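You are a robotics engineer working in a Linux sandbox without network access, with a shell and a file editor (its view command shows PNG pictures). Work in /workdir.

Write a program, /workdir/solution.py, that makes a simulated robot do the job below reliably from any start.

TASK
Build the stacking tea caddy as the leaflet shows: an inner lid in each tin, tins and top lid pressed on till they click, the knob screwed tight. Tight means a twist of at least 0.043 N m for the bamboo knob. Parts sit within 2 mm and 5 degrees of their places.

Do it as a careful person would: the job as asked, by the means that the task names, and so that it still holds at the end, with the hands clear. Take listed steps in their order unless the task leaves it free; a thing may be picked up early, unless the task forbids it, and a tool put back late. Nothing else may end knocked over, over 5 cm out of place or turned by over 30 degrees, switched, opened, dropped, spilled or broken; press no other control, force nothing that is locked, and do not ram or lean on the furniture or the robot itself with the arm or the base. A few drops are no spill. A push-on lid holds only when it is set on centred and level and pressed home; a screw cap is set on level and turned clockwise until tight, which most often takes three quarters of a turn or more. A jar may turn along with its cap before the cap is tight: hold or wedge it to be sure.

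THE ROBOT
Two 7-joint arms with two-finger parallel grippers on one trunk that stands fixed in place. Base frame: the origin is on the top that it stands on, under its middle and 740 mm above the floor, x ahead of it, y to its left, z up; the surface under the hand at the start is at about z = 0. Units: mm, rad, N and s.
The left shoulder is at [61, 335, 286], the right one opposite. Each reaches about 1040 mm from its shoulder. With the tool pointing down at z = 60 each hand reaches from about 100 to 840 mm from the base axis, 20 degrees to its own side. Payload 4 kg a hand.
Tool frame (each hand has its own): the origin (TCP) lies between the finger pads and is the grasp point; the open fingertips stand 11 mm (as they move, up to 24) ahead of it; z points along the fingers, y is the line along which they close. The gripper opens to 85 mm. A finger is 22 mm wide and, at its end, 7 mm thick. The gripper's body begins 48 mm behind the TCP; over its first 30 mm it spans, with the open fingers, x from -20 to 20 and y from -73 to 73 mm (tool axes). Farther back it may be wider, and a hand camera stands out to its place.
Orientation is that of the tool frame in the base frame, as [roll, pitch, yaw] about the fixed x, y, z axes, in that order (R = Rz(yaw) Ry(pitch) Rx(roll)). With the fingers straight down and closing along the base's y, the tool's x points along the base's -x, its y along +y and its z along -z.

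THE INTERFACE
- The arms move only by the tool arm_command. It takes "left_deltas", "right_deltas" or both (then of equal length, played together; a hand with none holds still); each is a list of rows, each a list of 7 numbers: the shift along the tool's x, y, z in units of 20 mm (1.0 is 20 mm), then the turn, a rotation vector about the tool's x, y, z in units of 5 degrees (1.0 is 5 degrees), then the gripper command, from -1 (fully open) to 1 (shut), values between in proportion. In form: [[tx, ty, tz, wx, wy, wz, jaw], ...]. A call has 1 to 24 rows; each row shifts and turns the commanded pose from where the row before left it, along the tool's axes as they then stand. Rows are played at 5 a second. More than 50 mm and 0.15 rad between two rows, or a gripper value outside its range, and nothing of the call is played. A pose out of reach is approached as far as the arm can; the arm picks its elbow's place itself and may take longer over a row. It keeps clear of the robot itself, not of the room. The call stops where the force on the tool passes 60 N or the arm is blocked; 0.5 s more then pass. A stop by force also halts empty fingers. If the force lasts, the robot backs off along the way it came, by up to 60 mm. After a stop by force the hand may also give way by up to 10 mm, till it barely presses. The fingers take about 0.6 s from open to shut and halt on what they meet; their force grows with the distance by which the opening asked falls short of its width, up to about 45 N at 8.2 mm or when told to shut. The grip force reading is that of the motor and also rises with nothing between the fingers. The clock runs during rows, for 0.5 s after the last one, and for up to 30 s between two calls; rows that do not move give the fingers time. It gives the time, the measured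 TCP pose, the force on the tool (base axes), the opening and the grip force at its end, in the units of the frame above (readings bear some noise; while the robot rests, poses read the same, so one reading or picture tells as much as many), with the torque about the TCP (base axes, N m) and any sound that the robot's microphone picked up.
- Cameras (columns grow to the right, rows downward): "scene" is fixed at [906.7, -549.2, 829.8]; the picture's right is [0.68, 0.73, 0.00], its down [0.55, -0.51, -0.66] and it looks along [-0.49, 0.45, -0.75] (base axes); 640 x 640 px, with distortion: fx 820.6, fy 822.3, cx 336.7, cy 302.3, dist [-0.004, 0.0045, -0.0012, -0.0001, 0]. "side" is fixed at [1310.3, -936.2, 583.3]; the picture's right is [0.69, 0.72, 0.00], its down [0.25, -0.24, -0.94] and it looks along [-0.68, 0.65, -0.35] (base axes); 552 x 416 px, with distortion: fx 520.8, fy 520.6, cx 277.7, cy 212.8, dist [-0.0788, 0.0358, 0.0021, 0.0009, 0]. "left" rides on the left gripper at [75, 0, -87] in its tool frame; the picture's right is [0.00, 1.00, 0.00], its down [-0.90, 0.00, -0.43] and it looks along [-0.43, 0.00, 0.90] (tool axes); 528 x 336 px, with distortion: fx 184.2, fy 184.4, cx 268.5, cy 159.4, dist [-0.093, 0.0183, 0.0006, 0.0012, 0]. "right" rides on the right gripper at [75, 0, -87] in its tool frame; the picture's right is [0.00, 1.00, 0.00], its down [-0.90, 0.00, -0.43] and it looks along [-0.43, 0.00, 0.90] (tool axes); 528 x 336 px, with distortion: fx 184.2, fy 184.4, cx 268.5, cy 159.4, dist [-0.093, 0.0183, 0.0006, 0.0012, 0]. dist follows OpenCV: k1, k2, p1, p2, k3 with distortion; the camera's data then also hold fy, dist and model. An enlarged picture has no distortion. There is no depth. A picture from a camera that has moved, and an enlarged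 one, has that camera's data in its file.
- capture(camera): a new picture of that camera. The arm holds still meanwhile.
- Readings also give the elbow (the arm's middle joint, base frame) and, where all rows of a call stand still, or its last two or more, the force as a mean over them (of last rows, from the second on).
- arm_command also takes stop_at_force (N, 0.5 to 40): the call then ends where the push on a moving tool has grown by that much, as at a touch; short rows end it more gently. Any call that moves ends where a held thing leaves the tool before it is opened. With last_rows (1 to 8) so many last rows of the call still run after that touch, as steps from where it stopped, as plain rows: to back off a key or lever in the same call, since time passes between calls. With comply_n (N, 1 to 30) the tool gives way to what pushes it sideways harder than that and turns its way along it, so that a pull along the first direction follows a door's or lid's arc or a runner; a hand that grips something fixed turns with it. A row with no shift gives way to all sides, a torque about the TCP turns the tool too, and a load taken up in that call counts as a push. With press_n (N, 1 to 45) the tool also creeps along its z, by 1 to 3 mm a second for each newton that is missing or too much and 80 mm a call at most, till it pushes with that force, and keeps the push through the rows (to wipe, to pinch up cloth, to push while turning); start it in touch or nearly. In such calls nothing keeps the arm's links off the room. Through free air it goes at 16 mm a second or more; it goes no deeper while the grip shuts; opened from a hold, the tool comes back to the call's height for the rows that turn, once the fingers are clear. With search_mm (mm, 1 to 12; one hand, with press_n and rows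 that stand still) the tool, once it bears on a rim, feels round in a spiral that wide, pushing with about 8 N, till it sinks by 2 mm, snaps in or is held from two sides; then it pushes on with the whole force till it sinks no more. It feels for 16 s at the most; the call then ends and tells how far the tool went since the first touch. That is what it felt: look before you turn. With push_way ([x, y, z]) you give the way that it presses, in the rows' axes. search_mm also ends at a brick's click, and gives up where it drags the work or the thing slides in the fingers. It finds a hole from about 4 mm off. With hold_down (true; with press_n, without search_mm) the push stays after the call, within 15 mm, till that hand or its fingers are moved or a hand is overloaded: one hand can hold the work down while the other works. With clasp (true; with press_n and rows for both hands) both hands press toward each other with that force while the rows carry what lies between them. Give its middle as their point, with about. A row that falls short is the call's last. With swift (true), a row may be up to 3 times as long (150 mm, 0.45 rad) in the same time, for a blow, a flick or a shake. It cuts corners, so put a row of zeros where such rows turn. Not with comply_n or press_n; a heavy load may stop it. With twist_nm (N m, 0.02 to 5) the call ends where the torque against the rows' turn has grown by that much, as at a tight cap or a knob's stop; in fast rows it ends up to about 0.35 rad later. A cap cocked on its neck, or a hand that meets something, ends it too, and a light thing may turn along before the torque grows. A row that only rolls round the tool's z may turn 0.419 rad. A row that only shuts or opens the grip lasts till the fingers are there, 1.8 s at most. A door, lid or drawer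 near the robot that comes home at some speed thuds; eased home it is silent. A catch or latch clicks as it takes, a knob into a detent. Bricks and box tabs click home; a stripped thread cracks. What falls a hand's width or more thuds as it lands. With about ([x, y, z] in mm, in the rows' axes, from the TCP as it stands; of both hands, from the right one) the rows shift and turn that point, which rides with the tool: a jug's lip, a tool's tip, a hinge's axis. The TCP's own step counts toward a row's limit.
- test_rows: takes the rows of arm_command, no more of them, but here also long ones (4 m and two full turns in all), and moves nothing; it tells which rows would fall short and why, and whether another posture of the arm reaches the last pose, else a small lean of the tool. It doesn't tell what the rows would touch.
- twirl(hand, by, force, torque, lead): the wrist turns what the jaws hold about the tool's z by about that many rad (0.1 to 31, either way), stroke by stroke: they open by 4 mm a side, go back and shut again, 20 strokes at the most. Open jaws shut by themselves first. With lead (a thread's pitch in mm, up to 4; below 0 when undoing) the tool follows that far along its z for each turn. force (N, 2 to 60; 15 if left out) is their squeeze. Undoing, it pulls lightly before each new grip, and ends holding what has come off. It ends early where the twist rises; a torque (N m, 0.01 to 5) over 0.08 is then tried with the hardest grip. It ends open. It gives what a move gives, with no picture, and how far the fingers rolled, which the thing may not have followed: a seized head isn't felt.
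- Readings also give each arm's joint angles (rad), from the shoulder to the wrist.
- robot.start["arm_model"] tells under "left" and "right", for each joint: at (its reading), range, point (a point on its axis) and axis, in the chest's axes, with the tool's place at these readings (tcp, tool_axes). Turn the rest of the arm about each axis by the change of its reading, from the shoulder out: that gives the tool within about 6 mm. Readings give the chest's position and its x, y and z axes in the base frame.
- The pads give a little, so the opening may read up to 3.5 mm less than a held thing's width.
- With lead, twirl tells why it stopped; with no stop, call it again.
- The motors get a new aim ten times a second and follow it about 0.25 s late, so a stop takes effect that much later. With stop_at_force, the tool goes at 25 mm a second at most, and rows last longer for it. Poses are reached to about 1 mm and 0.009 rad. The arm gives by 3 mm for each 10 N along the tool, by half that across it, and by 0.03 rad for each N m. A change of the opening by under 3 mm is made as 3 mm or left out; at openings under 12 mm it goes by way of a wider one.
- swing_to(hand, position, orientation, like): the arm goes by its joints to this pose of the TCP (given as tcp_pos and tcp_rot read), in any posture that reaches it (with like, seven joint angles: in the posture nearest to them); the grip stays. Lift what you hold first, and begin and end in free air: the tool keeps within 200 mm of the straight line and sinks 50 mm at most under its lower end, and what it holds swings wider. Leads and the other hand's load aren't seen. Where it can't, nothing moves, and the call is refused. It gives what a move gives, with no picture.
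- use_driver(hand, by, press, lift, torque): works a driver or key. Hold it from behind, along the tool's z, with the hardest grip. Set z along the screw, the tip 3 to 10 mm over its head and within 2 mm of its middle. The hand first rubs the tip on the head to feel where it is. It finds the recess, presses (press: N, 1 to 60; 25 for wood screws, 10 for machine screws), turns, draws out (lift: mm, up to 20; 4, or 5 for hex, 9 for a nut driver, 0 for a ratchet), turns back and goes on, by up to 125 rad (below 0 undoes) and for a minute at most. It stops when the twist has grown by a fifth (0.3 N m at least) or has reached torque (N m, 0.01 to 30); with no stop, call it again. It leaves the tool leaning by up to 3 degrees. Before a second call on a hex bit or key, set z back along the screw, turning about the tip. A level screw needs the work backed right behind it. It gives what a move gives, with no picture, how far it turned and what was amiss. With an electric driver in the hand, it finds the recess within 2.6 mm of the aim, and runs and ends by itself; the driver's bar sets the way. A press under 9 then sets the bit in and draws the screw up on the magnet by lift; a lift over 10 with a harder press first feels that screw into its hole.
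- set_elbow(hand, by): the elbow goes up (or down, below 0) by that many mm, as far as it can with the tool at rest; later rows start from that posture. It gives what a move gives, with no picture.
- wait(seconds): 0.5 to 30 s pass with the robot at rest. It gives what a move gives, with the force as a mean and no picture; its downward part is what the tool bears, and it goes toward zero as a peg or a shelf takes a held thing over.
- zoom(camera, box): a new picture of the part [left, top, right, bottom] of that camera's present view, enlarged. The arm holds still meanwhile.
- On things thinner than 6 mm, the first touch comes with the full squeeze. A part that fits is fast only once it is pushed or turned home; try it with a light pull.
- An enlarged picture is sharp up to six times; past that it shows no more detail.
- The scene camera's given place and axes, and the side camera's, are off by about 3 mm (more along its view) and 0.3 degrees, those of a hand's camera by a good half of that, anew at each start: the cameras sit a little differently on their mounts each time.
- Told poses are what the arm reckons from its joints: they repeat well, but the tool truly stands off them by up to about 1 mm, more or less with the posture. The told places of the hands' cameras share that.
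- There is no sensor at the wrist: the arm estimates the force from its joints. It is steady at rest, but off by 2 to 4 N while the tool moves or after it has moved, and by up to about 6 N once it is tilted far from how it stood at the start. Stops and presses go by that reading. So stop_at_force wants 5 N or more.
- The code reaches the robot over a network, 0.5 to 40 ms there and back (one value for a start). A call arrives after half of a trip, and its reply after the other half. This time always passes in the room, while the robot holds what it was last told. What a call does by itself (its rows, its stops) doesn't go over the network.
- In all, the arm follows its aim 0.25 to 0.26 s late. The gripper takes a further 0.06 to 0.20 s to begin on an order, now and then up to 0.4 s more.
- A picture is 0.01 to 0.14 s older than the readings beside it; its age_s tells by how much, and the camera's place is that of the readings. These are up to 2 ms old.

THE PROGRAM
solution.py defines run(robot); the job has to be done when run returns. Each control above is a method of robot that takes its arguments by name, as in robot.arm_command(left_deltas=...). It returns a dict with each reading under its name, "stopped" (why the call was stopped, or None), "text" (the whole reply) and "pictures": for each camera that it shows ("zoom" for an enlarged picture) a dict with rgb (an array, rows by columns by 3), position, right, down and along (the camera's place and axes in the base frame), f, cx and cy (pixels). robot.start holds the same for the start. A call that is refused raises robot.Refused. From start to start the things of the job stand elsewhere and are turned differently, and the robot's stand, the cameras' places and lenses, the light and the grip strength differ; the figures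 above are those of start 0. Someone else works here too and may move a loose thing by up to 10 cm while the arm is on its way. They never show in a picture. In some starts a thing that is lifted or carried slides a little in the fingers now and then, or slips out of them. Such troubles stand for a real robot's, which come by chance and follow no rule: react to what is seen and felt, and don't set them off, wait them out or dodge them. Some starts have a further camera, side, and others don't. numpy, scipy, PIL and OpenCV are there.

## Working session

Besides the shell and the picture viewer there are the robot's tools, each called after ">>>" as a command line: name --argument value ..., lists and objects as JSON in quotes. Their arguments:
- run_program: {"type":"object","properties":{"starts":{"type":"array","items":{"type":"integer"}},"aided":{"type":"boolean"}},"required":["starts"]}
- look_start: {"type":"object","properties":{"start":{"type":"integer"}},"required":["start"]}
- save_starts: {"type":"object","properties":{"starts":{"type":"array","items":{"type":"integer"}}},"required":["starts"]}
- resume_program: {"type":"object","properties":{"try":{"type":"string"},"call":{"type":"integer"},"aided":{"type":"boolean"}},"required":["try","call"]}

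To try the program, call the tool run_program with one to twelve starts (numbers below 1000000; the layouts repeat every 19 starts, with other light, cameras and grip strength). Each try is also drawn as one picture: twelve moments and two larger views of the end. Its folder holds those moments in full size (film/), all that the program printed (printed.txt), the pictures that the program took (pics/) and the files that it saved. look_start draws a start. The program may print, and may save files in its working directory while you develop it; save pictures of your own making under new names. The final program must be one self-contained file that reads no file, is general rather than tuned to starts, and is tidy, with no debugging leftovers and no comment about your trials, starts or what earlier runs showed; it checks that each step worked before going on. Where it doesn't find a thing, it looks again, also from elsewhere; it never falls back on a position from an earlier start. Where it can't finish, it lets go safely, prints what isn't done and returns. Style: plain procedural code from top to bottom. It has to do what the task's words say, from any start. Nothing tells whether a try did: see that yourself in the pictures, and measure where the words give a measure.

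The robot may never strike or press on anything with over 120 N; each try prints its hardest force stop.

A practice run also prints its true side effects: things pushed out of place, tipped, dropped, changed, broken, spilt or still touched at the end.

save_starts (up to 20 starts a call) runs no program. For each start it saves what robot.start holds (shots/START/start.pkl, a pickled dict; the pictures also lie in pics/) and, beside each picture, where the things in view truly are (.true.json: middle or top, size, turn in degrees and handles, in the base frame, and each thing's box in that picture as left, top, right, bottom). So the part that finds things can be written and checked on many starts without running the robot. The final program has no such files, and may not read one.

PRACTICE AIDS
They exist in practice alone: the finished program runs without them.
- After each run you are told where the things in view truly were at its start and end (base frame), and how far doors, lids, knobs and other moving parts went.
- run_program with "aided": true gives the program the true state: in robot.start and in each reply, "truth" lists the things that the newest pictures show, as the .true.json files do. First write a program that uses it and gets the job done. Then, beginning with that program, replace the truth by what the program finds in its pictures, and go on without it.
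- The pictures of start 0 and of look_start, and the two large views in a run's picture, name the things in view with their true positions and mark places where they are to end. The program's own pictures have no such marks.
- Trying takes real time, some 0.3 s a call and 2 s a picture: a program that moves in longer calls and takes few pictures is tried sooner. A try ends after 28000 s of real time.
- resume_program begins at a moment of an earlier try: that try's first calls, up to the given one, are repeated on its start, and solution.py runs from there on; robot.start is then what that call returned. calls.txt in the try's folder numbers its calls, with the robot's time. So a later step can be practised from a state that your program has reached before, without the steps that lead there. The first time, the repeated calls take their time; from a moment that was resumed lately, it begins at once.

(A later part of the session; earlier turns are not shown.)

```bash
cd /workdir; cat dev/e_task.py dev/z_debug.py mk.sh res.sh
```

```text
# ---------------------------------------------------------------- choosing a grasp

def hand_points(opening):
    """Points on the outside of a hand with its camera, in the tool's frame."""
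    half, tip = opening / 2, fingertip(opening)
    boxes = [((-11, 11), (half, half + 8), (-10, tip)), ((-14, 14), (half, half + 28), (-35, -10)),
             ((-20, 20), (0, 74), (-90, -35)), ((-55, 105), (0, 25), (-120, -82)), ((-45, 90), (0, 45), (-170, -135))]
    points = np.vstack([np.stack(np.meshgrid(*[np.linspace(*side, 3) for side in box]), -1).reshape(-1, 3)
                        for box in boxes])
    return np.vstack([points, points * [1, -1, 1]])


def clearance(hand, pose, opening, posts):
    """The least gap between the hand and upright posts (x, y, radius, height); below 0 if it dips to the table."""
    points = pose[0] + hand_points(opening) @ frame(*pose[1:]).T
    posts = np.array(posts + [(0, 0, 70, 900), (60, 330, 55, 900), (60, -330, 55, 900)])
    aside = np.linalg.norm(points[:, None, :2] - posts[:, :2], axis=2) - posts[:, 2]
    return min(np.maximum(aside, points[:, 2:] - posts[:, 3]).min(), 3 * (points[-len(points) // 5:, 2].min() - 8))


def posts_except(seen):
    """The loose parts other than this one, as posts."""
    return [(*middle(name, other)[:2], PARTS[name].radius, PARTS[name].height)
            for name, other in job['loose'] if other is not seen]


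def upright_pose(held, origin, heading):
    """The pose of the hand that stands the held part upright on the origin."""
    tilt = np.arctan2(held.axes[0, 2], -held.axes[2, 2])
    return origin - frame(heading, tilt) @ held.origin, heading, tilt


def placing_heading(hand, name, held, base):
    """The best heading at which to set the held part on the caddy, with its cost."""
    origin = np.r_[job['axis'][hand][:2], base]
    choices = [(np.inf, None)]
    for turn in np.radians([0, 30, -30, 60, -60, 90, -90]):
        position, heading, tilt = pose = upright_pose(held, origin, outward(hand, origin) + turn)
        if all(reaches(hand, position + rise * UP, heading, tilt) for rise in (0, 50)):
            gap = clearance(hand, pose, GRIPS[PARTS[name].shape].opening, posts_except(None))
            choices.append((4 * abs(turn) + 30 * abs(tilt) + 6 * max(0, 12 - gap), heading))
    return min(choices, key=lambda choice: choice[0])


def grasp_pose(name, seen, heading, tilt):
    """The pose of the hand round the part, and the part's pose in the tool's frame."""
    how, axes = GRIPS[PARTS[name].shape], frame(heading, tilt)
    position = seen.origin + seen.axes[:, 2] * how.level - axes[:, 2] * how.depth
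    lowest = position[2] - fingertip(how.width) * np.cos(tilt) - 11 * abs(np.sin(tilt))
    position = position + UP * max(0, how.floor - lowest)
    return (position, heading, tilt), Seen(seen.match, (seen.origin - position) @ axes, axes.T @ seen.axes)


def choose_grasp(name, seen, base, hands):
    """The hand, heading and tilt that reach the part, keep clear of its neighbours and can set it on upright."""
    axis, choices = seen.axes[:, 2], []
    for hand in hands:
        bearing = outward(hand, seen.origin)
        if axis[2] > 0.7:
            turns, tilts = np.radians(np.arange(-120, 121, 15)), np.radians([0, 10, 17, 24, 31, 38, -15, -25])
        else:
            turns = wrap(np.arctan2(axis[1], axis[0]) - bearing + np.array([0, np.pi]))
            tilts = np.radians([-25, -15, 25, 35, 45, 55])
        posts = posts_except(seen) + [(*job['axis'][hand][:2], 29, job['height']), (*job['axis'][hand][:2], 62, 22)]
        for tilt in tilts:
            for turn in turns:
                pose, held = grasp_pose(name, seen, bearing + turn, tilt)
                if held.axes[2, 2] < -0.2 and all(reaches(hand, pose[0] + rise * UP, *pose[1:]) for rise in (0, 110)):
                    gap = clearance(hand, pose, GRIPS[PARTS[name].shape].opening, posts)
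                    cost = 4 * abs(turn) + 30 * abs(tilt) + 6 * max(0, 8 - gap) + 0.7 * max(0, 25 - gap)
                    choices.append((cost + 6 * arms[hand]['parked'], hand, pose, held))
    choices = [(cost + placing_heading(hand, name, held, base)[0], hand, pose)
               for cost, hand, pose, held in sorted(choices, key=lambda choice: choice[0])[:12]]
    cost, hand, pose = min(choices, key=lambda choice: choice[0], default=(np.inf, None, None))
    if cost > 200:
        raise Trouble(f'no hand can get at the {name}')
    return hand, pose


# ---------------------------------------------------------------- stacking

def sits_right(hand, name, base, proud, seen):
    """Whether the part seen on top of the caddy is level and at its height; if so it gives the caddy's axis."""
    rise = axis_point(name, seen)[2] - PARTS[name].height * 0.75 - base
    if seen.match < GOOD_MATCH or seen.axes[2, 2] < np.cos(0.06) or not -4 < rise < proud + 4:
        return False
    job['axis'][hand] = axis_point(name, seen) * [1, 1, 0]
    return True


def check_stack(hand):
    """Look at the part that was put on last, and so measure the caddy's axis for this hand."""
    name, base, proud = job['last']
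    looks = (look_at_stack(hand, name, base + proud / 2, turn) for turn in (0, 0.6, -0.6))
    if not any(sits_right(hand, name, base, proud, seen) for seen in looks):
        raise Trouble(f'the {name} is no longer in its place')


def approach(name, base):
    """Bring the better hand over the part and measure it there; follow the part if it has been moved."""
    for _ in range(5):
        seen = find(name)
        hand, (position, heading, tilt) = choose_grasp(name, seen, base, SIDE)
        if arms[hand]['parked']:
            check_stack(hand)
        arms[hand]['opening'] = GRIPS[PARTS[name].shape].opening
        travel(hand, position + 75 * UP - 15 * frame(heading, tilt)[:, 2], heading, tilt)
        centre = middle(name, seen)
        forget(seen)
        close = recognise(zoom(hand, centre, PARTS[name].radius * 1.3 + 32), name, centre, 16)
        if close.match > GOOD_MATCH:
            job['loose'].insert(0, (name, close))
            if np.linalg.norm(middle(name, close) - centre) < 25:
                return hand, close
        else:
            others = len(job['loose'])
            spot(hand, capture(hand), name, 1, near=centre)
            job['loose'] = job['loose'][others:] + job['loose'][:others]
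    raise Trouble(f'the {name} could not be found from close by')


def take(hand, name, seen, heading, tilt):
    """Come down on the part and close the fingers. Gives how the part should lie in them."""
    how = GRIPS[PARTS[name].shape]
    (position, _, _), held = grasp_pose(name, seen, heading, tilt)
    arms[hand]['opening'] = how.opening
    travel(hand, position + 45 * UP, heading, tilt)
    if feel(hand, position, step=8) and tool(hand)[0][2] > position[2] + 2:
        raise Trouble(f'the fingers met something on their way to the {name}')
    grip(hand, 0)
    if abs(width(hand) - how.width) > 4:
        raise Trouble(f'the fingers did not close on the {name}')
    return held


def pick(name, base):
    """Take the part off the table. Gives the hand and how the part should lie in it."""
    hand, seen = approach(name, base)
    _, pose = choose_grasp(name, seen, base, [hand])
    forget(seen)
    held = take(hand, name, seen, *pose[1:])
    arms[hand]['taken from'] = pose
    return hand, held


def retake(hand, name, seen):
    """Take up a part that leans on the caddy, closing the fingers along its lean, and aim more to its low side."""
    low_side = np.arctan2(seen.axes[1, 2], seen.axes[0, 2])
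    bearing = outward(hand, seen.origin)
    heading = bearing + wrap(2 * (low_side + np.pi / 2 - bearing)) / 2
    job['axis'][hand] = job['axis'][hand] + circle(0.5, 0, [low_side])[0]
    level = GRIPS[PARTS[name].shape].level
    upright = Seen(seen.match, seen.origin + level * (seen.axes[:, 2] - UP), np.eye(3))
    return take(hand, name, upright, heading, 0)


def line_up(hand, name, held, base):
    """Hover with the part upright over the caddy, going by the camera. Gives how the part lies in the fingers."""
    hover = np.r_[job['axis'][hand][:2], job['height'] + 22]
    heading = placing_heading(hand, name, held, base)[1]
    for _ in range(3):
        travel(hand, *upright_pose(held, hover, heading), hanging=np.linalg.norm(held.origin))
        held = look_in_hand(hand, name, held)
        if abs(upright_pose(held, hover, heading)[2] - arms[hand]['tilt']) < 0.035:
            break
    return held


def set_on(hand, name, held, base):
    """Lower the part onto the caddy until it rests, and let go. If it lands on a rim, aim a little aside."""
    how = GRIPS[PARTS[name].shape]
    for aside in [np.zeros(3), *circle(1.1, 0, np.radians([0, 180, 60, 240, 120, 300])),
                  *circle(2.2, 0, np.radians(np.arange(0, 360, 40)))]:
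        held = line_up(hand, name, held, base)
        mouth = tool(hand)[1] @ (held.origin + 8 * held.axes[:, 2])
        goal = job['axis'][hand] + UP * (base + how.proud + 8) - mouth + aside
        settle(hand, goal + 12 * UP)
        if abs(width(hand) - how.width) > 4:
            raise Trouble(f'the {name} slipped out of the fingers')
        feel(hand, goal - how.push * UP)
        if not how.push or tool(hand)[0][2] - goal[2] < 2.5:
            grip(hand, how.opening)
            arms[hand]['taken from'] = None
            return
    raise Trouble(f'the {name} does not go on')


def press_home(hand, opening, level, clicks):
    """Press on top of the caddy with the fingertips until that many joints have clicked. Gives how far above the
    level the fingertips first touched."""
    arms[hand]['opening'] = opening
    touch = job['axis'][hand] + UP * (level + fingertip(opening))
    settle(hand, touch + 12 * UP)
    arms[hand]['idle force'] = force(hand)
    arms[hand]['pressing'] = True
    feel(hand, touch - 4 * UP)
    proud = tool(hand)[0][2] - touch[2]
    pressed = press(hand, clicks)
    move(hand, touch + 25 * UP)
    arms[hand]['pressing'] = False
    if not pressed:
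        raise Trouble('the press did not take')
    job['clicks'] = clicks
    return proud


def let_go(hand):
    """After a mishap: put back what the hand still holds, open the fingers and rise."""
    arm = arms[hand]
    if arm['parked']:
        return
    taken_from, arm['taken from'] = arm['taken from'], None
    if taken_from and width(hand) > 6:
        travel(hand, taken_from[0] + 30 * UP, *taken_from[1:], hanging=50)
        feel(hand, taken_from[0] - 2 * UP)
    if arm['opening'] < width(hand) + 1:
        grip(hand, min(85, width(hand) + 13))
    move(hand, arm['position'] + 50 * UP)


def add_part(name, base, clicks):
    """One step of the leaflet. After each try the caddy is looked at; a leaning or lost part is taken again."""
    how = GRIPS[PARTS[name].shape]
    leaning = None
    for _ in range(8):
        try:
            hand, held = (hand, retake(hand, name, leaning)) if leaning else pick(name, base)
            set_on(hand, name, held, base)
        except Trouble as trouble:
            print(f'{name}: {trouble}')
            hand = min(SIDE, key=lambda side: arms[side]['parked'])
            let_go(hand)
        seen = look_at_stack(hand, name, base + how.proud)
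        leaning = seen if seen.match > SURE_MATCH else None
        if leaning and sits_right(hand, name, base, how.proud, seen):
            break
    else:
        raise Trouble(f'the {name} could not be put on')
    job['to fetch'].remove(name)
    job['height'] = max(job['height'], base + how.proud + PARTS[name].height)
    job['last'] = (name, base, how.proud)
    if how.press:
        press_home(hand, how.press[0], base + how.press[1], clicks)
        job['last'] = (name, base, 0)
        check_stack(hand)


# ---------------------------------------------------------------- screwing

def holding_pose(hand, base):
    """A grip on the top lid from the hand's own side, with the camera below, that leaves room above the knob."""
    tilt = np.radians(-62)
    for heading in SIDE[hand] * np.radians([90, 75, 60, 45]):
        fingers = frame(heading, tilt)[:, 2]
        position = job['axis'][hand] + UP * (base + 10) - 6 * fingers
        if np.linalg.norm(position - 309 * fingers - shoulder(hand)) > 320:
            break
    return position, heading, tilt


def turn_knob(turner, heading, base):
    """Turn the knob clockwise in short strokes, until both wrists feel the twist with which the fingers slip."""
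    how, holder = GRIPS['knob'], OTHER[turner]

    def twist():
        return (job['now'][turner + '_wrist_torque'][2] - job['now'][holder + '_wrist_torque'][2]) / 2

    check_stack(turner)
    position = job['axis'][turner] + UP * (base + 13 + fingertip(how.width))
    follow(turner, [(arms[turner]['position'], heading + 0.35, 0)])
    if feel(turner, position + 13 * UP, step=8):
        raise Trouble('the turning hand met something')
    settle(turner, position)
    twists = [0] * 5
    for _ in range(80):
        grip(turner, how.width - 4.5)
        if abs(width(turner) - how.width) > 3.5:
            raise Trouble('the fingers did not close on the knob')
        follow(turner, [(position - 2 * UP, heading - 0.35, 0)], turn=0.14, loaded=True)
        loaded = twist()
        grip(turner, how.width + 9)
        twists = twists[1:] + [loaded - twist()]
        if np.median(twists) > TIGHT:
            return
        follow(turner, [(position, heading + 0.35, 0)], turn=0.14, loaded=True)
    raise Trouble('the knob did not come tight')


def screw_knob(lid_base, knob_base):
    """One hand holds the top lid while the other turns the knob; both let go whatever happens. Gives the holder."""
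    holder = 'left' if job['axis']['left'][1] > 0 else 'right'
    turner = OTHER[holder]
    check_stack(holder)
    position, heading, tilt = holding_pose(holder, lid_base)
    back = -55 * frame(heading, tilt)[:, 2]
    arms[holder]['opening'] = 85
    follow(holder, [(position + 2 * back + 55 * UP, heading, tilt), (position + back, heading, tilt)])
    try:
        if feel(holder, position, step=8):
            raise Trouble('the holding hand met something')
        grip(holder, 0)
        if abs(width(holder) - GRIPS['top'].width) > 4:
            raise Trouble('the fingers did not close on the top lid')
        arms[turner].update(opening=GRIPS['knob'].opening, parked=False)
        follow(turner, [gate(turner)])
        turn_knob(turner, heading, knob_base)
    finally:
        with suppress(Trouble):
            let_go(turner)
            park(turner)
        grip(holder, 85)
        follow(holder, [(position + back, heading, tilt), (position + 2 * back + 55 * UP, heading, tilt),
                        (position + 2 * back + 85 * UP, heading, 0)])
    return holder


def tighten(lid_base, knob_base, clicks):
    """Screw the knob on, then feel that it is down on the lid, and press shut any joint that has popped open."""
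    for _ in range(3):
        try:
            hand = screw_knob(lid_base, knob_base)
        except Trouble as trouble:
            print(f'knob: {trouble}')
            for hand in SIDE:
                park(hand)
            continue
        check_stack(hand)
        if press_home(hand, 14, knob_base + PARTS['knob'].height, clicks) < 2:
            return
    raise Trouble('the knob could not be screwed tight')


# ---------------------------------------------------------------- the job

def prepare(robot):
    """Clear the view, find the parts, and calibrate both hand cameras on the foot."""
    job.update(robot=robot, now=robot.start, clicks=0, loose=[], axis={}, grey={}, cameras={},
               height=PARTS['foot'].height, last=('foot', 0, 0))
    job['to fetch'] = ['foot'] + [name for name, _ in STEPS]
    for hand in SIDE:
        arms[hand] = {'opening': 85, 'parked': False, 'mount error': np.zeros(3), 'taken from': None, 'pressing': False}
        adopt_pose(hand, outward(hand, tool(hand)[0]) - SIDE[hand] * robot.start[hand + '_joint angles'][6])
    for camera, picture in robot.start['pictures'].items():
        view = job['cameras'][camera] = as_view(picture, camera)
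        if camera in arms:
            position, axes = tool(camera)
            view.update({key: view[key] @ axes for key in ('right', 'down', 'along')})
            view['position'] = (view['position'] - position) @ axes
    survey(job['to fetch'])
    foot = find('foot')
    forget(foot)
    job['to fetch'].remove('foot')
    job['axis'] = {hand: foot.origin for hand in SIDE}
    for hand in SIDE:
        calibrate(hand)


def run(robot):
    to_do = [f'put on the {name}' for name, _ in STEPS] + ['screw the knob tight']
    try:
        prepare(robot)
        clicks = 0
        for name, base in STEPS:
            clicks += GRIPS[PARTS[name].shape].press is not None
            add_part(name, base, clicks)
            to_do.pop(0)
        tighten(STEPS[-2][1], STEPS[-1][1], clicks)
        print('The caddy is built.')
    except Trouble as trouble:
        print(f'Stopped: {trouble}. Not done: {", ".join(to_do)}.')
        for hand in SIDE:
            with suppress(Trouble):
                let_go(hand)
    for hand in SIDE:
        with suppress(Trouble):
            park(hand)


import time as _time, pickle as _pickle
np.set_printoptions(precision=1, suppress=True, linewidth=200)
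_T = {'truth': []}
def _log(*a): print('[%d %.0f]' % (_T.get('n', 0), job['now']['clock']), *a)
def _nm(n): return 'foot' if 'foot' in n else 'knob' if 'knob' in n else n.replace('stacking ', '')
def _true(name, c):
    L = [t for t in _T['truth'] if _nm(t['name']) == name]
    if not L: return ''
    t = min(L, key=lambda t: np.linalg.norm(c - t['centre']))
    return 'err %s tilt %s' % (c - t['centre'], t['tilt'])
_call = call
def call(control, **a):
    if control == 'swing_to': _log('  swing', a['hand'], job['now'][a['hand'] + '_joint angles'])
    r = _call(control, **a); _T['n'] = _T.get('n', 0) + 1
    if control == 'capture': _log('capture', a['camera'])
    if 'truth' in r and control in ('zoom', 'capture'): _T['truth'] = r['truth']
    for l in r['text'].splitlines():
        if l.startswith('heard') or 'out of reach' in l or (l.startswith('stopped') and 'as much as' not in l): _log('  !!', l[:170])
    return r
def _ang(s): return round(float(np.degrees(np.arccos(np.clip(s.axes[2, 2], -1, 1)))), 1)
_recognise = recognise
def recognise(view, name, place, span):
    s = _recognise(view, name, place, span)
    if 'dist' not in view: _log('  see', name, 'm %.2f' % s.match, middle(name, s), 'tilt', _ang(s), _true(name, middle(name, s)))
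    return s
_las = look_at_stack
def look_at_stack(hand, name, base, turn=0):
    s = _las(hand, name, base, turn)
    _log('  stack', hand, name, 'm %.2f' % s.match, axis_point(name, s) - UP * (PARTS[name].height * .75 + base), 'tilt', _ang(s), _true(name, middle(name, s)))
    return s
_lih = look_in_hand
def look_in_hand(hand, name, held):
    s = _lih(hand, name, held); p, R = tool(hand)
    _log('  held', name, 'm %.2f' % s.match, 'moved', s.origin - held.origin, 'pitch', round(float(np.degrees(s.axes[0, 2] - held.axes[0, 2])), 1), 'w', width(hand), _true(name, p + R @ middle(name, s)))
    return s
_cg = choose_grasp
def choose_grasp(name, seen, base, hands):
    h, p = _cg(name, seen, base, hands)
    if len(hands) == 1: _log('GRASP', name, h, p[0], 'turn %.0f tilt %.0f' % (np.degrees(p[1] - outward(h, p[0])), np.degrees(p[2])))
    return h, p
_feel = feel
def feel(hand, position, step=3):
    t = _feel(hand, position, step)
    if t or step == 3: _log('  feel', t, tool(hand)[0] - position, 'F', force(hand))
    return t
_press = press
def press(hand, clicks):
    n = _T['n']; t = _press(hand, clicks); _log('  press', t, 'steps', _T['n'] - n - 1, 'clicks', job['clicks'], 'z', tool(hand)[0][2], 'w', width(hand)); return t
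_cal = calibrate
def calibrate(hand):
    _cal(hand); _log('CAL', hand, job['axis'][hand], arms[hand]['mount error'])
_grip = grip
def grip(hand, opening):
    tw = lambda: (job['now'][hand + '_wrist_torque'][2] - job['now'][OTHER[hand] + '_wrist_torque'][2]) / 2
    b = tw(); _grip(hand, opening)
    if opening == 37: _T.setdefault('tw', []).append(int(round(100 * (b - tw()))))
def _save(tag):
    j = {k: v for k, v in job.items() if k not in ('robot', 'now')}
    j['cameras'] = {c: dict(v, rgb=np.zeros(v['rgb'].shape, np.uint8), edges={}) for c, v in job['cameras'].items()}
    j['loose'] = [(n, tuple(s)) for n, s in job['loose']]
    import zlib
    open('state_%d_%s.bin' % (_T['n'], tag.replace(' ', '_')), 'wb').write(zlib.compress(_pickle.dumps((j, arms, {k: v for k, v in job['now'].items() if k != 'pictures'}, _T['n']))))
def _load(robot, blob):
    import zlib, base64
    j, a, now, _T['n'] = _pickle.loads(zlib.decompress(base64.b64decode(blob)))
    j['loose'] = [(n, Seen(*s)) for n, s in j['loose']]
    job.update(j, robot=robot, now=now); arms.update(a)
_ap = add_part
def add_part(name, base, clicks):
    _save(name + str(base)); return _ap(name, base, clicks)
_sk = screw_knob
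def screw_knob(*a):
    _save('screw'); return _sk(*a)
_run = run
def run(robot):
    t = _time.process_time()
    try: _run(robot)
    finally: _log('END twists', len(_T.get('tw', [])), *_T.get('tw', []), 'clicks', job['clicks'], 'cpu %.0f' % (_time.process_time() - t))
#!/bin/bash
cd /workdir/dev; cat a_head.py b_pics.py c_motion.py d_look.py e_task.py > main.py
if [ "$1" = final ]; then cp main.py ../solution.py; else cat main.py z_debug.py $1 > ../solution.py; fi
python3 -m pyflakes main.py 2>/dev/null; python3 -c "import ast;ast.parse(open('/workdir/solution.py').read())"; wc -l ../solution.py
#!/bin/bash
# res.sh statefile extra.py : solution.py that resumes from a saved state
cd /workdir; ./mk.sh $2 >/dev/null
echo "_BLOB='$(base64 -w0 $1)'" >> solution.py
```

>>> run_program --starts '[14,17,3]' --aided true

```text
start 14: the program ran to its end; ended at 420 s after 263 calls; force stops 0; side effects: none; picture: runs/034_start14/film.png
truly, at the start (base frame, mm): inner lid middle [258.0, -115.0, 8.0], turned -28.0 degrees; inner lid middle [101.0, -95.0, 8.0], turned -61.0 degrees; inner lid middle [561.0, -160.0, 8.0], turned 36.0 degrees; green stacking tin middle [455.0, -173.0, 29.0], turned -73.0 degrees; red stacking tin middle [377.0, 117.0, 29.0], turned 158.0 degrees; blue stacking tin middle [240.0, 6.0, 29.0], turned -44.0 degrees; top lid middle [631.0, -53.0, 17.0], turned -8.0 degrees; bamboo knob middle [591.0, 4.0, 14.0], turned 139.0 degrees; bamboo caddy foot middle [420.0, -50.0, 19.0], turned 0.0 degrees; leaflet middle [697.0, 235.0, 20.0], turned 11.0 degrees
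truly, at the end (base frame, mm): inner lid middle [419.0, -50.0, 177.0], turned 0.0 degrees; inner lid middle [419.0, -49.0, 129.0], turned -68.0 degrees; inner lid middle [419.0, -50.0, 81.0], turned 55.0 degrees; green stacking tin middle [419.0, -50.0, 51.0], turned -87.0 degrees; red stacking tin middle [419.0, -50.0, 99.0], turned 142.0 degrees; blue stacking tin middle [419.0, -50.0, 147.0], turned -30.0 degrees; top lid middle [419.0, -50.0, 183.0], turned -21.0 degrees; bamboo knob middle [419.0, -50.0, 208.0], turned -111.0 degrees
ch 0.3 w 12.9 err [-0.9  1.3 -1.2] tilt 0
[183 284]   feel False [ 0.1  0.1 -0.1] F [ 2.2 -1.   1.6]
[186 286]   stack left inner lid m 0.70 [417.7 -48.1  -1.3] tilt 0.2 err [-1.3  0.9 -1.1] tilt 0
[188 291]   see top lid m 0.56 [630.  -52.3  16.5] tilt 0.0 err [-1.   0.7 -0.5] tilt 0
[188 291] GRASP top lid left [630.  -52.3  22. ] turn 0 tilt 0
[193 301]   held top lid m 0.63 moved [-0.3 -0.1  0.1] pitch 0.1 w 56.8 err [-1.1  1.1 -0.9] tilt 0
[197 306]   feel True [0.3 0.3 4.3] F [0.7 0.5 1.3]
[200 309]   stack left top lid m 0.62 [417.8 -48.   -1.2] tilt 0.3 err [-1.3  1.  -0.7] tilt 0
[204 315]   feel True [ 0.3 -0.5  5.9] F [-0.6 -0.9  2.3]
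[210 321]   !! heard: snap
[211 323]   press True steps 6 clicks 4 z 213.2 w 23.5
[214 326]   stack left top lid m 0.59 [417.7 -48.2  -1. ] tilt 0.6 err [-1.4  0.9 -1.5] tilt 0
[216 330]   see knob m 0.46 [590.7   4.8  14. ] tilt 90.0 err [-0.3  0.8  0. ] tilt 90
[216 330] GRASP knob left [586.   -0.5  27.8] turn -99 tilt -15
[222 344]   held knob m 0.61 moved [-0.3  0.  -0.4] pitch 0.1 w 27.2 err [-0.3  0.7 -0.1] tilt 0
[226 350]   feel True [ 0.7 -0.5  4.5] F [-1.5 -1.9 -2.3]
[229 355]   stack left knob m 0.59 [417.8 -48.3  -0.2] tilt 0.2 err [-1.3  0.7 -0.2] tilt 0
[231 361]   swing left [-1.82, 0.646, -1.936, 1.559, -2.527, -1.798, 2.339]
knob: swing_to was refused: it found no way there; nothing moved
[234 367]   stack right knob m 0.58 [418.1 -48.9   2.8] tilt 0.4 err [-0.9  0.1 -0.4] tilt 0
[241 384]   stack left knob m 0.59 [416.4 -47.8   2.8] tilt 0.3 err [-1.6  1.2 -0.5] tilt 0
[248 394]   !! left hand out of reach, approached as far as the arm can: row 5 (row 5: joint 6, 7 at its end (1 is at the shoulder); short by 1.0 mm and 0.105 rad)
[250 396]   !! left hand out of reach, approached as far as the arm can: row 1 (row 1: joint 6, 7 at its end (1 is at the shoulder); short by 16.0 mm and 0.017 rad)
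knob: a pose was out of reach
[253 402]   !! left hand out of reach, approached as far as the arm can: row 1 (row 1: joint 6, 7 at its end (1 is at the shoulder); short by 21.0 mm and 0.017 rad)
Stopped: a pose was out of reach. Not done: screw the knob tight.
[255 404]   !! left hand out of reach, approached as far as the arm can: row 1 (row 1: joint 6, 7 at its end (1 is at the shoulder); short by 10.0 mm and 0.017 rad)
[259 414]   swing left [-1.765, 0.74, -2.002, 1.574, -2.466, -1.852, 2.238]
[260 417]   swing right [0.009, -0.012, 0.778, 1.604, 0.007, 1.548, 0.007]
[261 420] END twists 0 clicks 4 cpu 11

start 17: the program ran to its end; ended at 916 s after 583 calls; force stops 0; side effects: none; picture: runs/034_start17/film.png
truly, at the start (base frame, mm): inner lid middle [436.0, -244.0, 8.0], turned 176.0 degrees; inner lid middle [350.0, -167.0, 8.0], turned -54.0 degrees; inner lid middle [614.0, -215.0, 8.0], turned 165.0 degrees; green stacking tin middle [646.0, -58.0, 29.0], turned 70.0 degrees; red stacking tin middle [448.0, 12.0, 29.0], turned 12.0 degrees; blue stacking tin middle [298.0, 47.0, 29.0], turned 158.0 degrees; top lid middle [855.0, -58.0, 17.0], turned 71.0 degrees; bamboo knob middle [535.0, 19.0, 13.0], turned -35.0 degrees; leaflet middle [509.0, 241.0, 133.0], turned -11.0 degrees; bamboo caddy foot middle [520.0, -100.0, 19.0], turned 0.0 degrees
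truly, at the end (base frame, mm): inner lid middle [519.0, -100.0, 179.0], turned -176.0 degrees; inner lid middle [520.0, -100.0, 129.0], turned -57.0 degrees; inner lid middle [519.0, -100.0, 81.0], turned 179.0 degrees; green stacking tin middle [519.0, -100.0, 51.0], turned 82.0 degrees; red stacking tin middle [519.0, -100.0, 99.0], turned -3.0 degrees; blue stacking tin middle [519.0, -100.0, 147.0], turned 126.0 degrees; top lid middle [519.0, -101.0, 185.0], turned 77.0 degrees; bamboo knob middle [519.0, -101.0, 204.0], turned -62.0 degrees
 True [0.3 0.4 6.5] F [-3.2  0.6  1.5]
[216 318]   !! heard: snap
[217 320]   press True steps 7 clicks 4 z 213.5 w 20.9
[220 322]   stack right top lid m 0.57 [ 518.7 -100.1   -0.8] tilt 0.4 err [-0.3 -0.1 -1.3] tilt 0
[222 326]   see knob m 0.49 [535.8  19.9  12.5] tilt 0.0 err [ 0.8  0.9 -0.5] tilt 0
[222 326] GRASP knob right [535.8  19.9  28.5] turn 15 tilt 0
[227 336]   held knob m 0.51 moved [ 0.9  1.  -0.1] pitch -0.3 w 27.5 err [ 0.4  0.4 -0.5] tilt 0
[231 341]   feel True [ 1.  -0.3  4.6] F [-0.9 -0.4  2.2]
[234 344]   stack right knob m 0.61 [ 519.2 -100.5   -0.4] tilt 0.3 err [ 0.3  0.4 -0.4] tilt 0
[236 345]   stack right knob m 0.64 [ 519.3 -100.5    2.8] tilt 0.4 err [ 0.3  0.5 -0.4] tilt 0
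[242 361]   stack left knob m 0.57 [ 519.2 -101.4    2.8] tilt 0.2 err [ 0.3 -0.4 -0.4] tilt 0
[254 379]   !! heard: pop
[255 382]   !! heard: snap
[258 386]   !! heard: pop
[474 726]   swing left [-0.337, 0.0, 0.433, 1.595, 0.0, 1.55, 0.012]
[479 737]   stack right knob m 0.64 [ 519.4 -101.4   -1. ] tilt 2.3 err [ 0.4 -0.2 -0.2] tilt 2
[483 743]   feel True [0.3 1.  6.9] F [-1.3  0.6  3.6]
[500 765]   !! stopped in row 8 (right hand): the held thing left the tool; the commanded pose is now the measured one
[500 765]   press True steps 16 clicks 3 z 240.5 w 15.1
[503 768]   stack right knob m 0.62 [ 519.9 -100.5   -0.9] tilt 1.1 err [ 0.9  0.7 -0.1] tilt 1
[509 784]   stack left knob m 0.60 [ 519.9 -101.8    0.1] tilt 2.2 err [ 0.9 -0.5  0.9] tilt 1
[529 818]   swing left [-0.323, -0.002, 0.445, 1.602, 0.003, 1.539, 0.007]
[534 829]   stack right knob m 0.63 [ 519.5 -101.    -1.1] tilt 2.3 err [ 0.7  0.3 -0.3] tilt 2
[538 835]   feel True [0.2 0.5 7. ] F [-0.7 -0.2  3.3]
[539 836]   press True steps 0 clicks 4 z 241.0 w 13.9
[542 838]   stack right knob m 0.58 [ 519.6 -101.1   -0.9] tilt 2.1 err [ 0.6  0.1 -0.1] tilt 2
[548 854]   stack left knob m 0.59 [ 519.8 -102.3    0.1] tilt 2.6 err [ 0.8 -1.   0.8] tilt 2
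[568 890]   swing left [-0.284, -0.003, 0.485, 1.593, 0.0, 1.553, 0.005]
[573 901]   stack right knob m 0.63 [ 519.2 -101.1   -0.9] tilt 2.3 err [ 0.3  0.2 -0.2] tilt 2
[577 906]   feel True [-0.2  0.2  7. ] F [-2.6  1.3  2.1]
[578 907]   press True steps 0 clicks 4 z 241.3 w 14.5
Stopped: the knob could not be screwed tight. Not done: screw the knob tight.
[583 916] END twists 62 3 1 1 2 2 -3 -4 -1 -1 3 -1 -2 -2 3 0 1 0 0 -1 0 2 2 2 2 1 -1 -2 9 3 2 -1 -1 -2 1 -2 1 -3 2 -3 0 2 -2 -2 3 1 0 1 0 0 -1 1 -3 4 14 26 31 28 20 26 26 25 18 clicks 4 cpu 13

start 3: the program ran to its end; ended at 782 s after 481 calls; force stops 0; side effects: none; picture: runs/034_start3/film.png
truly, at the start (base frame, mm): inner lid middle [406.0, -33.0, 8.0], turned -39.0 degrees; inner lid middle [395.0, -134.0, 8.0], turned -154.0 degrees; inner lid middle [680.0, -129.0, 8.0], turned 124.0 degrees; green stacking tin middle [548.0, -176.0, 29.0], turned -26.0 degrees; red stacking tin middle [418.0, 81.0, 29.0], turned -94.0 degrees; blue stacking tin middle [235.0, 71.0, 29.0], turned -127.0 degrees; top lid middle [676.0, -41.0, 17.0], turned -179.0 degrees; bamboo knob middle [749.0, -94.0, 13.0], turned 170.0 degrees; leaflet middle [506.0, 266.0, 133.0], turned -7.0 degrees; bamboo caddy foot middle [520.0, -50.0, 19.0], turned 0.0 degrees
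truly, at the end (base frame, mm): inner lid middle [519.0, -51.0, 129.0], turned -49.0 degrees; inner lid middle [518.0, -51.0, 81.0], turned -157.0 degrees; inner lid middle [518.0, -51.0, 177.0], turned 143.0 degrees; green stacking tin middle [519.0, -51.0, 51.0], turned -43.0 degrees; red stacking tin middle [519.0, -51.0, 99.0], turned -112.0 degrees; blue stacking tin middle [519.0, -51.0, 147.0], turned -162.0 degrees; top lid middle [519.0, -51.0, 183.0], turned -159.0 degrees; bamboo knob middle [519.0, -51.0, 202.0], turned -178.0 degrees
eld thing left the tool; the commanded pose is now the measured one
[164 246]   stack right blue tin m 0.66 [518.9 -49.9  -0.4] tilt 0.2 err [-1.1  0.1 -0.9] tilt 0
[167 253] capture scene
[168 253]   see inner lid m 0.69 [ 740.2 -192.7    8.2] tilt 0.0 err [ 2.2 -1.7  0.2] tilt 0
[171 262]   stack right blue tin m 0.66 [518.8 -50.   -0.4] tilt 0.1 err [-1.2 -0.  -0.9] tilt 0
[173 266]   see inner lid m 0.70 [ 737.8 -190.2    8.2] tilt 0.0 err [-0.2  0.8  0.2] tilt 0
[173 266] GRASP inner lid right [ 737.8 -190.2   30. ] turn 0 tilt 0
[178 275]   held inner lid m 0.54 moved [-0.2 -0.6  0.5] pitch 0.3 w 12.8 err [-0.7  1.2  0.1] tilt 0
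[182 280]   feel False [-0.   0.2  0.4] F [0.6 0.6 1.6]
[185 282]   stack right inner lid m 0.60 [518.9 -50.    0.5] tilt 1.7 err [0.1 1.  0.7] tilt 0
[187 286]   see top lid m 0.57 [675.7 -40.7  16.5] tilt 0.0 err [-0.3  0.3 -0.5] tilt 0
[187 286] GRASP top lid right [675.7 -40.7  22. ] turn -15 tilt 0
[192 297]   held top lid m 0.63 moved [-0.  -0.6  0.4] pitch 0.4 w 55.9 err [-0.3  0.2 -0.5] tilt 0
[196 303]   feel True [0.3 0.5 4.2] F [ 0.4 -1.   1.5]
[199 306]   stack right top lid m 0.63 [518.9 -49.7  -1.1] tilt 0.4 err [-1.2  0.3 -0.6] tilt 0
[203 311]   feel True [0.8 0.3 6.2] F [-0.7 -0.3  2.4]
[210 319]   !! heard: snap
[211 321]   press True steps 7 clicks 4 z 213.2 w 24.0
[214 323]   stack right top lid m 0.61 [518.4 -49.9  -0.5] tilt 0.4 err [-0.6  0.1 -1. ] tilt 0
[216 327]   see knob m 0.51 [748.4 -94.2  12.5] tilt 0.0 err [-0.6 -0.2 -0.5] tilt 0
[216 327] GRASP knob right [746.4 -94.8  28.3] turn -0 tilt 10
[221 337]   held knob m 0.58 moved [ 0.4 -0.8  0.1] pitch 0.1 w 27.5 err [-1.   0.6  0.6] tilt 0
[225 342]   feel True [0.5 0.  4.9] F [-0.3 -0.3  1.2]
[228 345]   stack right knob m 0.64 [518.9 -50.6  -0.7] tilt 0.1 err [-1.1  0.4 -0.7] tilt 0
[230 347]   stack right knob m 0.63 [518.9 -50.8   3. ] tilt 0.1 err [-1.1  0.2 -0.3] tilt 0
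[236 363]   stack left knob m 0.59 [517.7 -50.    2.8] tilt 0.7 err [-1.3  1.  -0.5] tilt 0
[468 755]   swing left [-0.26, -0.005, 0.511, 1.602, 0.0, 1.543, 0.007]
[473 767]   stack right knob m 0.65 [518.4 -50.5  -2.8] tilt 0.3 err [-0.6  0.5 -0.1] tilt 0
[477 773]   feel True [-0.1  0.7  4.8] F [ 0.2  0.  -0.1]
[478 774]   press True steps 0 clicks 4 z 238.7 w 14.5
The caddy is built.
[481 782] END twists 56 -2 -6 4 2 -1 2 -8 -2 -14 -3 1 -2 -9 -2 3 2 -3 -2 4 4 -1 2 -2 4 1 0 -12 0 5 -10 -11 -4 2 -3 2 -8 -3 4 -10 -1 -8 -7 -1 -2 10 -6 7 -10 0 2 5 -3 -6 13 8 18 clicks 4 cpu 20
```

```bash
cd /workdir; ls runs | tail; grep -v "^\[.*  see\|held " runs/034_start17/printed.txt | head -80; ls runs/034_start17 runs/034_start17/film
```

```text
033_start3
033_start4
033_start5
033_start6
033_start7
033_start8
033_start9
034_start14
034_start17
034_start3
[4 16]   swing right [-1.377, 0.026, -0.62, 1.571, 0.014, 1.546, -0.01]
[6 18] capture scene
[18 29] capture left
[20 33]   stack left foot m 0.51 [ 519.4 -100.4    3.8] tilt 0.6 err [-0.6 -0.4  0.3] tilt 0
[23 40]   stack left foot m 0.49 [ 521.9 -102.     3.5] tilt 0.5 err [ 1.8 -2.   0. ] tilt 0
[25 43]   stack left foot m 0.48 [ 519.8 -102.1    2.9] tilt 1.3 err [-0.4 -1.9 -0.6] tilt 0
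[25 43] CAL left [ 520.7 -101.     0. ] [-0.2 -1.4  3.4]
[30 57] capture right
[32 61]   stack right foot m 0.45 [519.2 -98.8  -2.6] tilt 1.2 err [-0.9  1.3 -6.1] tilt 0
[35 68]   stack right foot m 0.47 [ 522.6 -100.    -2.2] tilt 1.1 err [ 2.7 -0.1 -5.7] tilt 0
[37 72]   stack right foot m 0.48 [ 520.6 -101.6   -2.9] tilt 1.3 err [ 0.5 -1.6 -6.4] tilt 0
[37 72] CAL right [521.  -99.5   0. ] [ 1.3 -1.4 -2.6]
[40 74] capture right
[43 77] GRASP green tin right [ 636.1 -107.5   42. ] turn 0 tilt 0
[51 89]   stack right green tin m 0.14 [ 519.5 -100.6   -6.1] tilt 5.4 err [-117.8    6.9   17.5] tilt 0
[54 96] capture scene
[58 103]   stack right foot m 0.33 [520.7 -99.7  -0.6] tilt 1.6 err [ 0.5  0.3 -4.1] tilt 0
[60 105]   stack right foot m 0.33 [521.  -99.4   0.1] tilt 1.5 err [ 0.9  0.4 -3.4] tilt 0
[62 108] GRASP green tin right [ 636.7 -107.3   42. ] turn 0 tilt 0
[71 122]   feel True [-0.3  0.2  4.1] F [ 0.5 -0.6 -0.7]
[74 125]   stack right green tin m 0.61 [520.1 -99.4  -1.3] tilt 0.2 err [ 0.1  0.5 -0.8] tilt 0
[78 130]   feel True [ 0.8 -0.2  5.6] F [-1.3  0.1  2.2]
[85 138]   !! heard: snap
[86 139]   press True steps 7 clicks 1 z 101.4 w 43.5
[89 142]   stack right green tin m 0.61 [520.  -99.2  -0.4] tilt 0.2 err [-0.   0.7 -0.9] tilt 0
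[91 145] GRASP inner lid right [ 615.6 -215.1   30. ] turn 0 tilt 0
[100 158]   feel False [0.3 0.4 0.2] F [-1.   1.9  1.2]
[103 160]   stack right inner lid m 0.60 [519.5 -99.1  -0.8] tilt 0.8 err [ 0.5  0.9 -0.6] tilt 0
[105 163] GRASP red tin right [448.8  12.6  42. ] turn 0 tilt 0
[114 177]   feel True [0.3 0.4 4.4] F [-0.7 -0.6  2.4]
[117 180]   stack right red tin m 0.67 [519.4 -99.1  -1.1] tilt 0.1 err [ 0.4 -0.1 -0.6] tilt 0
[121 185]   feel True [ 0.5 -0.1  6. ] F [-0.1  0.5  1.9]
[128 194]   !! heard: snap
[129 195]   press True steps 7 clicks 2 z 150.1 w 40.3
[132 198]   stack right red tin m 0.65 [519.5 -99.3  -0.4] tilt 0.4 err [ 0.4  0.7 -0.9] tilt 0
[134 201] GRASP inner lid right [ 351.  -166.2   30. ] turn 0 tilt 0
[143 214]   feel False [ 0.3 -0.1  0.4] F [-0.2  0.4 -0.5]
[146 217]   stack right inner lid m 0.60 [ 518.8 -100.4   -1.9] tilt 0.5 err [-0.2 -0.4 -1.7] tilt 0
[148 221] GRASP blue tin right [298.4  47.9  42. ] turn 0 tilt 0
[157 236]   feel True [0.4 0.5 4.2] F [1.3 1.9 1.9]
[160 239]   stack right blue tin m 0.67 [ 518.7 -100.    -0.9] tilt 0.4 err [ 0.8  0.  -0.4] tilt 0
[164 244]   feel True [0.5 0.3 6.1] F [0.  0.2 2.4]
[173 255]   !! heard: snap
[174 257]   press True steps 9 clicks 3 z 197.8 w 43.5
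[177 260]   stack right blue tin m 0.66 [518.8 -99.9  -0.2] tilt 0.4 err [-0.1  0.1 -0.7] tilt 0
[179 263] GRASP inner lid right [ 437.4 -243.7   30. ] turn 0 tilt 0
[188 278]   feel False [-0.1  0.4  0.1] F [-0.4  1.8  2.6]
[191 280]   stack right inner lid m 0.55 [ 518.8 -100.1   -0. ] tilt 1.1 err [ 0.9 -0.1  0.2] tilt 0
[193 285] GRASP top lid right [851.  -58.8  24.8] turn 0 tilt 31
[202 301]   feel True [0.4 0.6 4.3] F [0.6 0.  1.8]
[205 304]   stack right top lid m 0.62 [518.8 -99.7  -1.1] tilt 0.2 err [-0.2  0.3 -0.6] tilt 0
[209 309]   feel True [0.3 0.4 6.5] F [-3.2  0.6  1.5]
[216 318]   !! heard: snap
[217 320]   press True steps 7 clicks 4 z 213.5 w 20.9
[220 322]   stack right top lid m 0.57 [ 518.7 -100.1   -0.8] tilt 0.4 err [-0.3 -0.1 -1.3] tilt 0
[222 326] GRASP knob right [535.8  19.9  28.5] turn 15 tilt 0
[231 341]   feel True [ 1.  -0.3  4.6] F [-0.9 -0.4  2.2]
[234 344]   stack right knob m 0.61 [ 519.2 -100.5   -0.4] tilt 0.3 err [ 0.3  0.4 -0.4] tilt 0
[236 345]   stack right knob m 0.64 [ 519.3 -100.5    2.8] tilt 0.4 err [ 0.3  0.5 -0.4] tilt 0
[242 361]   stack left knob m 0.57 [ 519.2 -101.4    2.8] tilt 0.2 err [ 0.3 -0.4 -0.4] tilt 0
[254 379]   !! heard: pop
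[255 382]   !! heard: snap
[258 386]   !! heard: pop
[474 726]   swing left [-0.337, 0.0, 0.433, 1.595, 0.0, 1.55, 0.012]
[479 737]   stack right knob m 0.64 [ 519.4 -101.4   -1. ] tilt 2.3 err [ 0.4 -0.2 -0.2] tilt 2
[483 743]   feel True [0.3 1.  6.9] F [-1.3  0.6  3.6]
[500 765]   press True steps 16 clicks 3 z 240.5 w 15.1
[503 768]   stack right knob m 0.62 [ 519.9 -100.5   -0.9] tilt 1.1 err [ 0.9  0.7 -0.1] tilt 1
[509 784]   stack left knob m 0.60 [ 519.9 -101.8    0.1] tilt 2.2 err [ 0.9 -0.5  0.9] tilt 1
[529 818]   swing left [-0.323, -0.002, 0.445, 1.602, 0.003, 1.539, 0.007]
[534 829]   stack right knob m 0.63 [ 519.5 -101.    -1.1] tilt 2.3 err [ 0.7  0.3 -0.3] tilt 2
[538 835]   feel True [0.2 0.5 7. ] F [-0.7 -0.2  3.3]
[539 836]   press True steps 0 clicks 4 z 241.0 w 13.9
[542 838]   stack right knob m 0.58 [ 519.6 -101.1   -0.9] tilt 2.1 err [ 0.6  0.1 -0.1] tilt 2
[548 854]   stack left knob m 0.59 [ 519.8 -102.3    0.1] tilt 2.6 err [ 0.8 -1.   0.8] tilt 2
[568 890]   swing left [-0.284, -0.003, 0.485, 1.593, 0.0, 1.553, 0.005]
[573 901]   stack right knob m 0.63 [ 519.2 -101.1   -0.9] tilt 2.3 err [ 0.3  0.2 -0.2] tilt 2
[577 906]   feel True [-0.2  0.2  7. ] F [-2.6  1.3  2.1]
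[578 907]   press True steps 0 clicks 4 z 241.3 w 14.5
Stopped: the knob could not be screwed tight. Not done: screw the knob tight.
runs/034_start17:
calls.txt
film
film.png
pics
printed.txt
solution.py
state_103_red_tin70.bin
state_132_inner_lid121.bin
state_146_blue_tin118.bin
state_177_inner_lid169.bin
state_191_top_lid166.bin
state_220_knob189.bin
state_234_screw.bin
state_37_green_tin22.bin
state_501_screw.bin
state_540_screw.bin
state_89_inner_lid73.bin

runs/034_start17/film:
00_0s.png
01_38s.png
02_77s.png
03_108s.png
04_155s.png
05_221s.png
06_304s.png
07_420s.png
08_578s.png
09_676s.png
10_791s.png
11_916s.png
```

View /workdir/runs/034_start17/film.png

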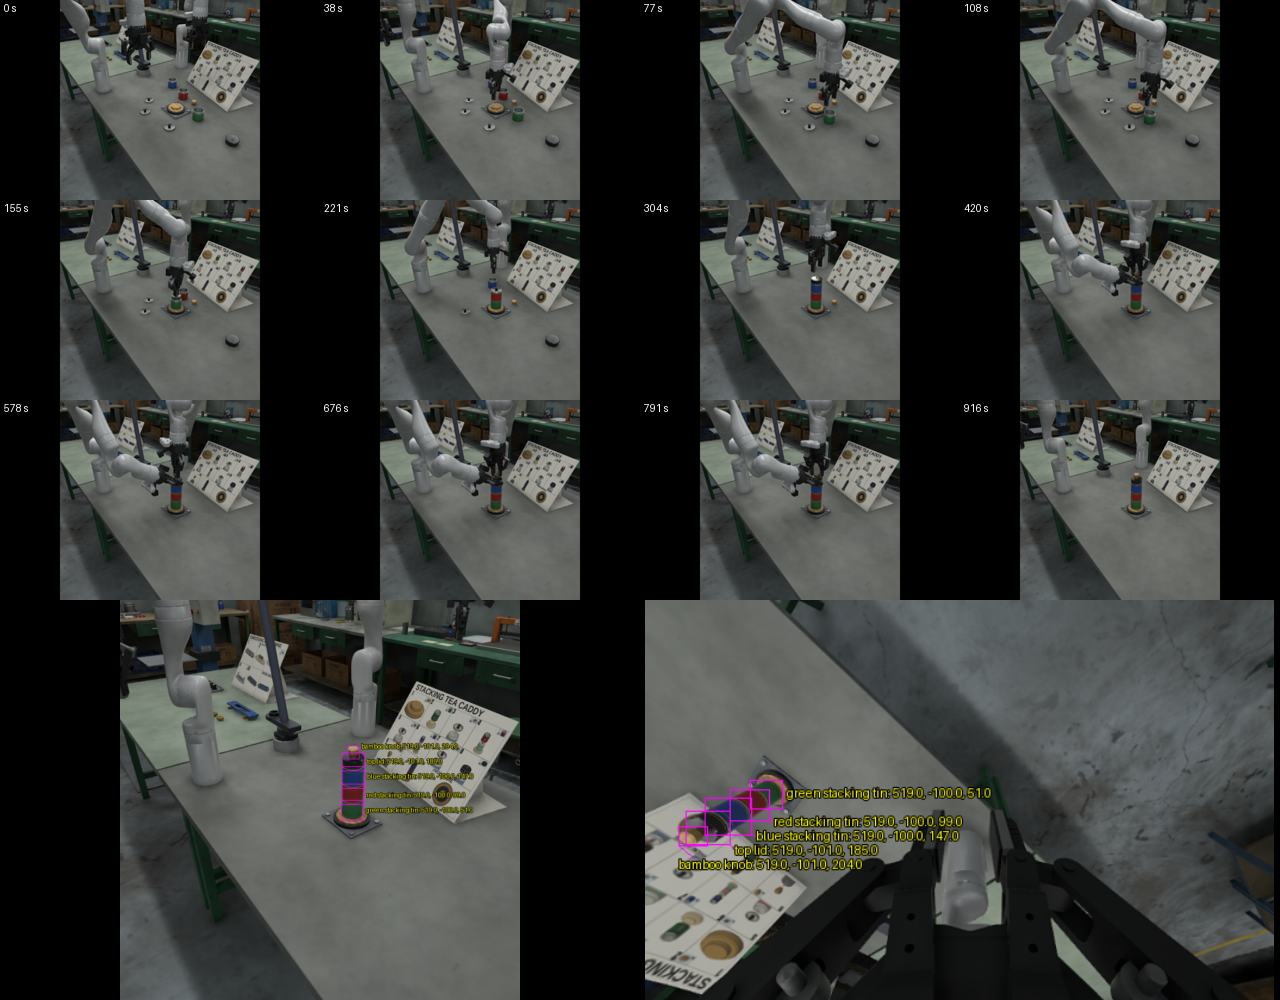

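```bash
cd /workdir; sed -n 1,200p runs/034_start17/printed.txt | awk '/^\[(3[7-9]|4[0-9]|5[0-9]|6[0-3]) /||!/^\[/'; sed -n '234,266p' runs/034_start17/calls.txt | cut -c1-260
```

```text
[37 72]   stack right foot m 0.48 [ 520.6 -101.6   -2.9] tilt 1.3 err [ 0.5 -1.6 -6.4] tilt 0
[37 72] CAL right [521.  -99.5   0. ] [ 1.3 -1.4 -2.6]
[39 74]   see green tin m 0.00 [628.4 -50.1  28.5] tilt 90.0 err [-6.6 57.9 -0.5] tilt 0
[40 74] capture right
[41 74]   see green tin m 0.53 [ 635.8 -107.6   28.5] tilt 0.0 err [ 0.8  0.4 -0.5] tilt 0
[43 77]   see green tin m 0.61 [ 636.1 -107.5   28.5] tilt 0.0 err [ 1.1  0.5 -0.5] tilt 0
[43 77] GRASP green tin right [ 636.1 -107.5   42. ] turn 0 tilt 0
[47 84]   !! stopped in row 4 (right hand): the held thing left the tool; the commanded pose is now the measured one
green tin: stopped in row 4 (right hand): the held thing left the tool; the commanded pose is now the measured one
[51 89]   stack right green tin m 0.14 [ 519.5 -100.6   -6.1] tilt 5.4 err [-117.8    6.9   17.5] tilt 0
[54 96] capture scene
[55 96]   see green tin m 0.61 [ 636.3 -104.7   28.5] tilt 0.0 err [ 0.3  3.3 -0.5] tilt 0
[58 103]   stack right foot m 0.33 [520.7 -99.7  -0.6] tilt 1.6 err [ 0.5  0.3 -4.1] tilt 0
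[60 105]   stack right foot m 0.33 [521.  -99.4   0.1] tilt 1.5 err [ 0.9  0.4 -3.4] tilt 0
[62 108]   see green tin m 0.62 [ 636.7 -107.3   28.5] tilt 0.0 err [ 0.7  0.7 -0.5] tilt 0
[62 108] GRASP green tin right [ 636.7 -107.3   42. ] turn 0 tilt 0
Stopped: the knob could not be screwed tight. Not done: screw the knob tight.
234 343.7 s zoom
235 345.3 s arm_command
236 345.3 s zoom
237 350.4 s arm_command
238 353.2 s arm_command
239 354.8 s arm_command
240 358.9 s arm_command
241 361.2 s arm_command
242 361.2 s zoom
243 363.0 s arm_command
244 365.0 s arm_command
245 366.1 s arm_command
246 367.2 s arm_command
247 368.4 s arm_command
248 369.7 s arm_command
249 371.8 s arm_command
250 372.7 s arm_command
251 374.8 s arm_command
252 375.9 s arm_command
253 378.0 s arm_command
254 379.4 s arm_command
255 381.5 s arm_command
256 382.4 s arm_command
257 384.5 s arm_command
258 385.8 s arm_command
259 388.0 s arm_command
260 388.9 s arm_command
261 391.0 s arm_command
262 391.9 s arm_command
263 394.0 s arm_command
264 395.1 s arm_command
265 397.2 s arm_command
266 398.1 s arm_command
```

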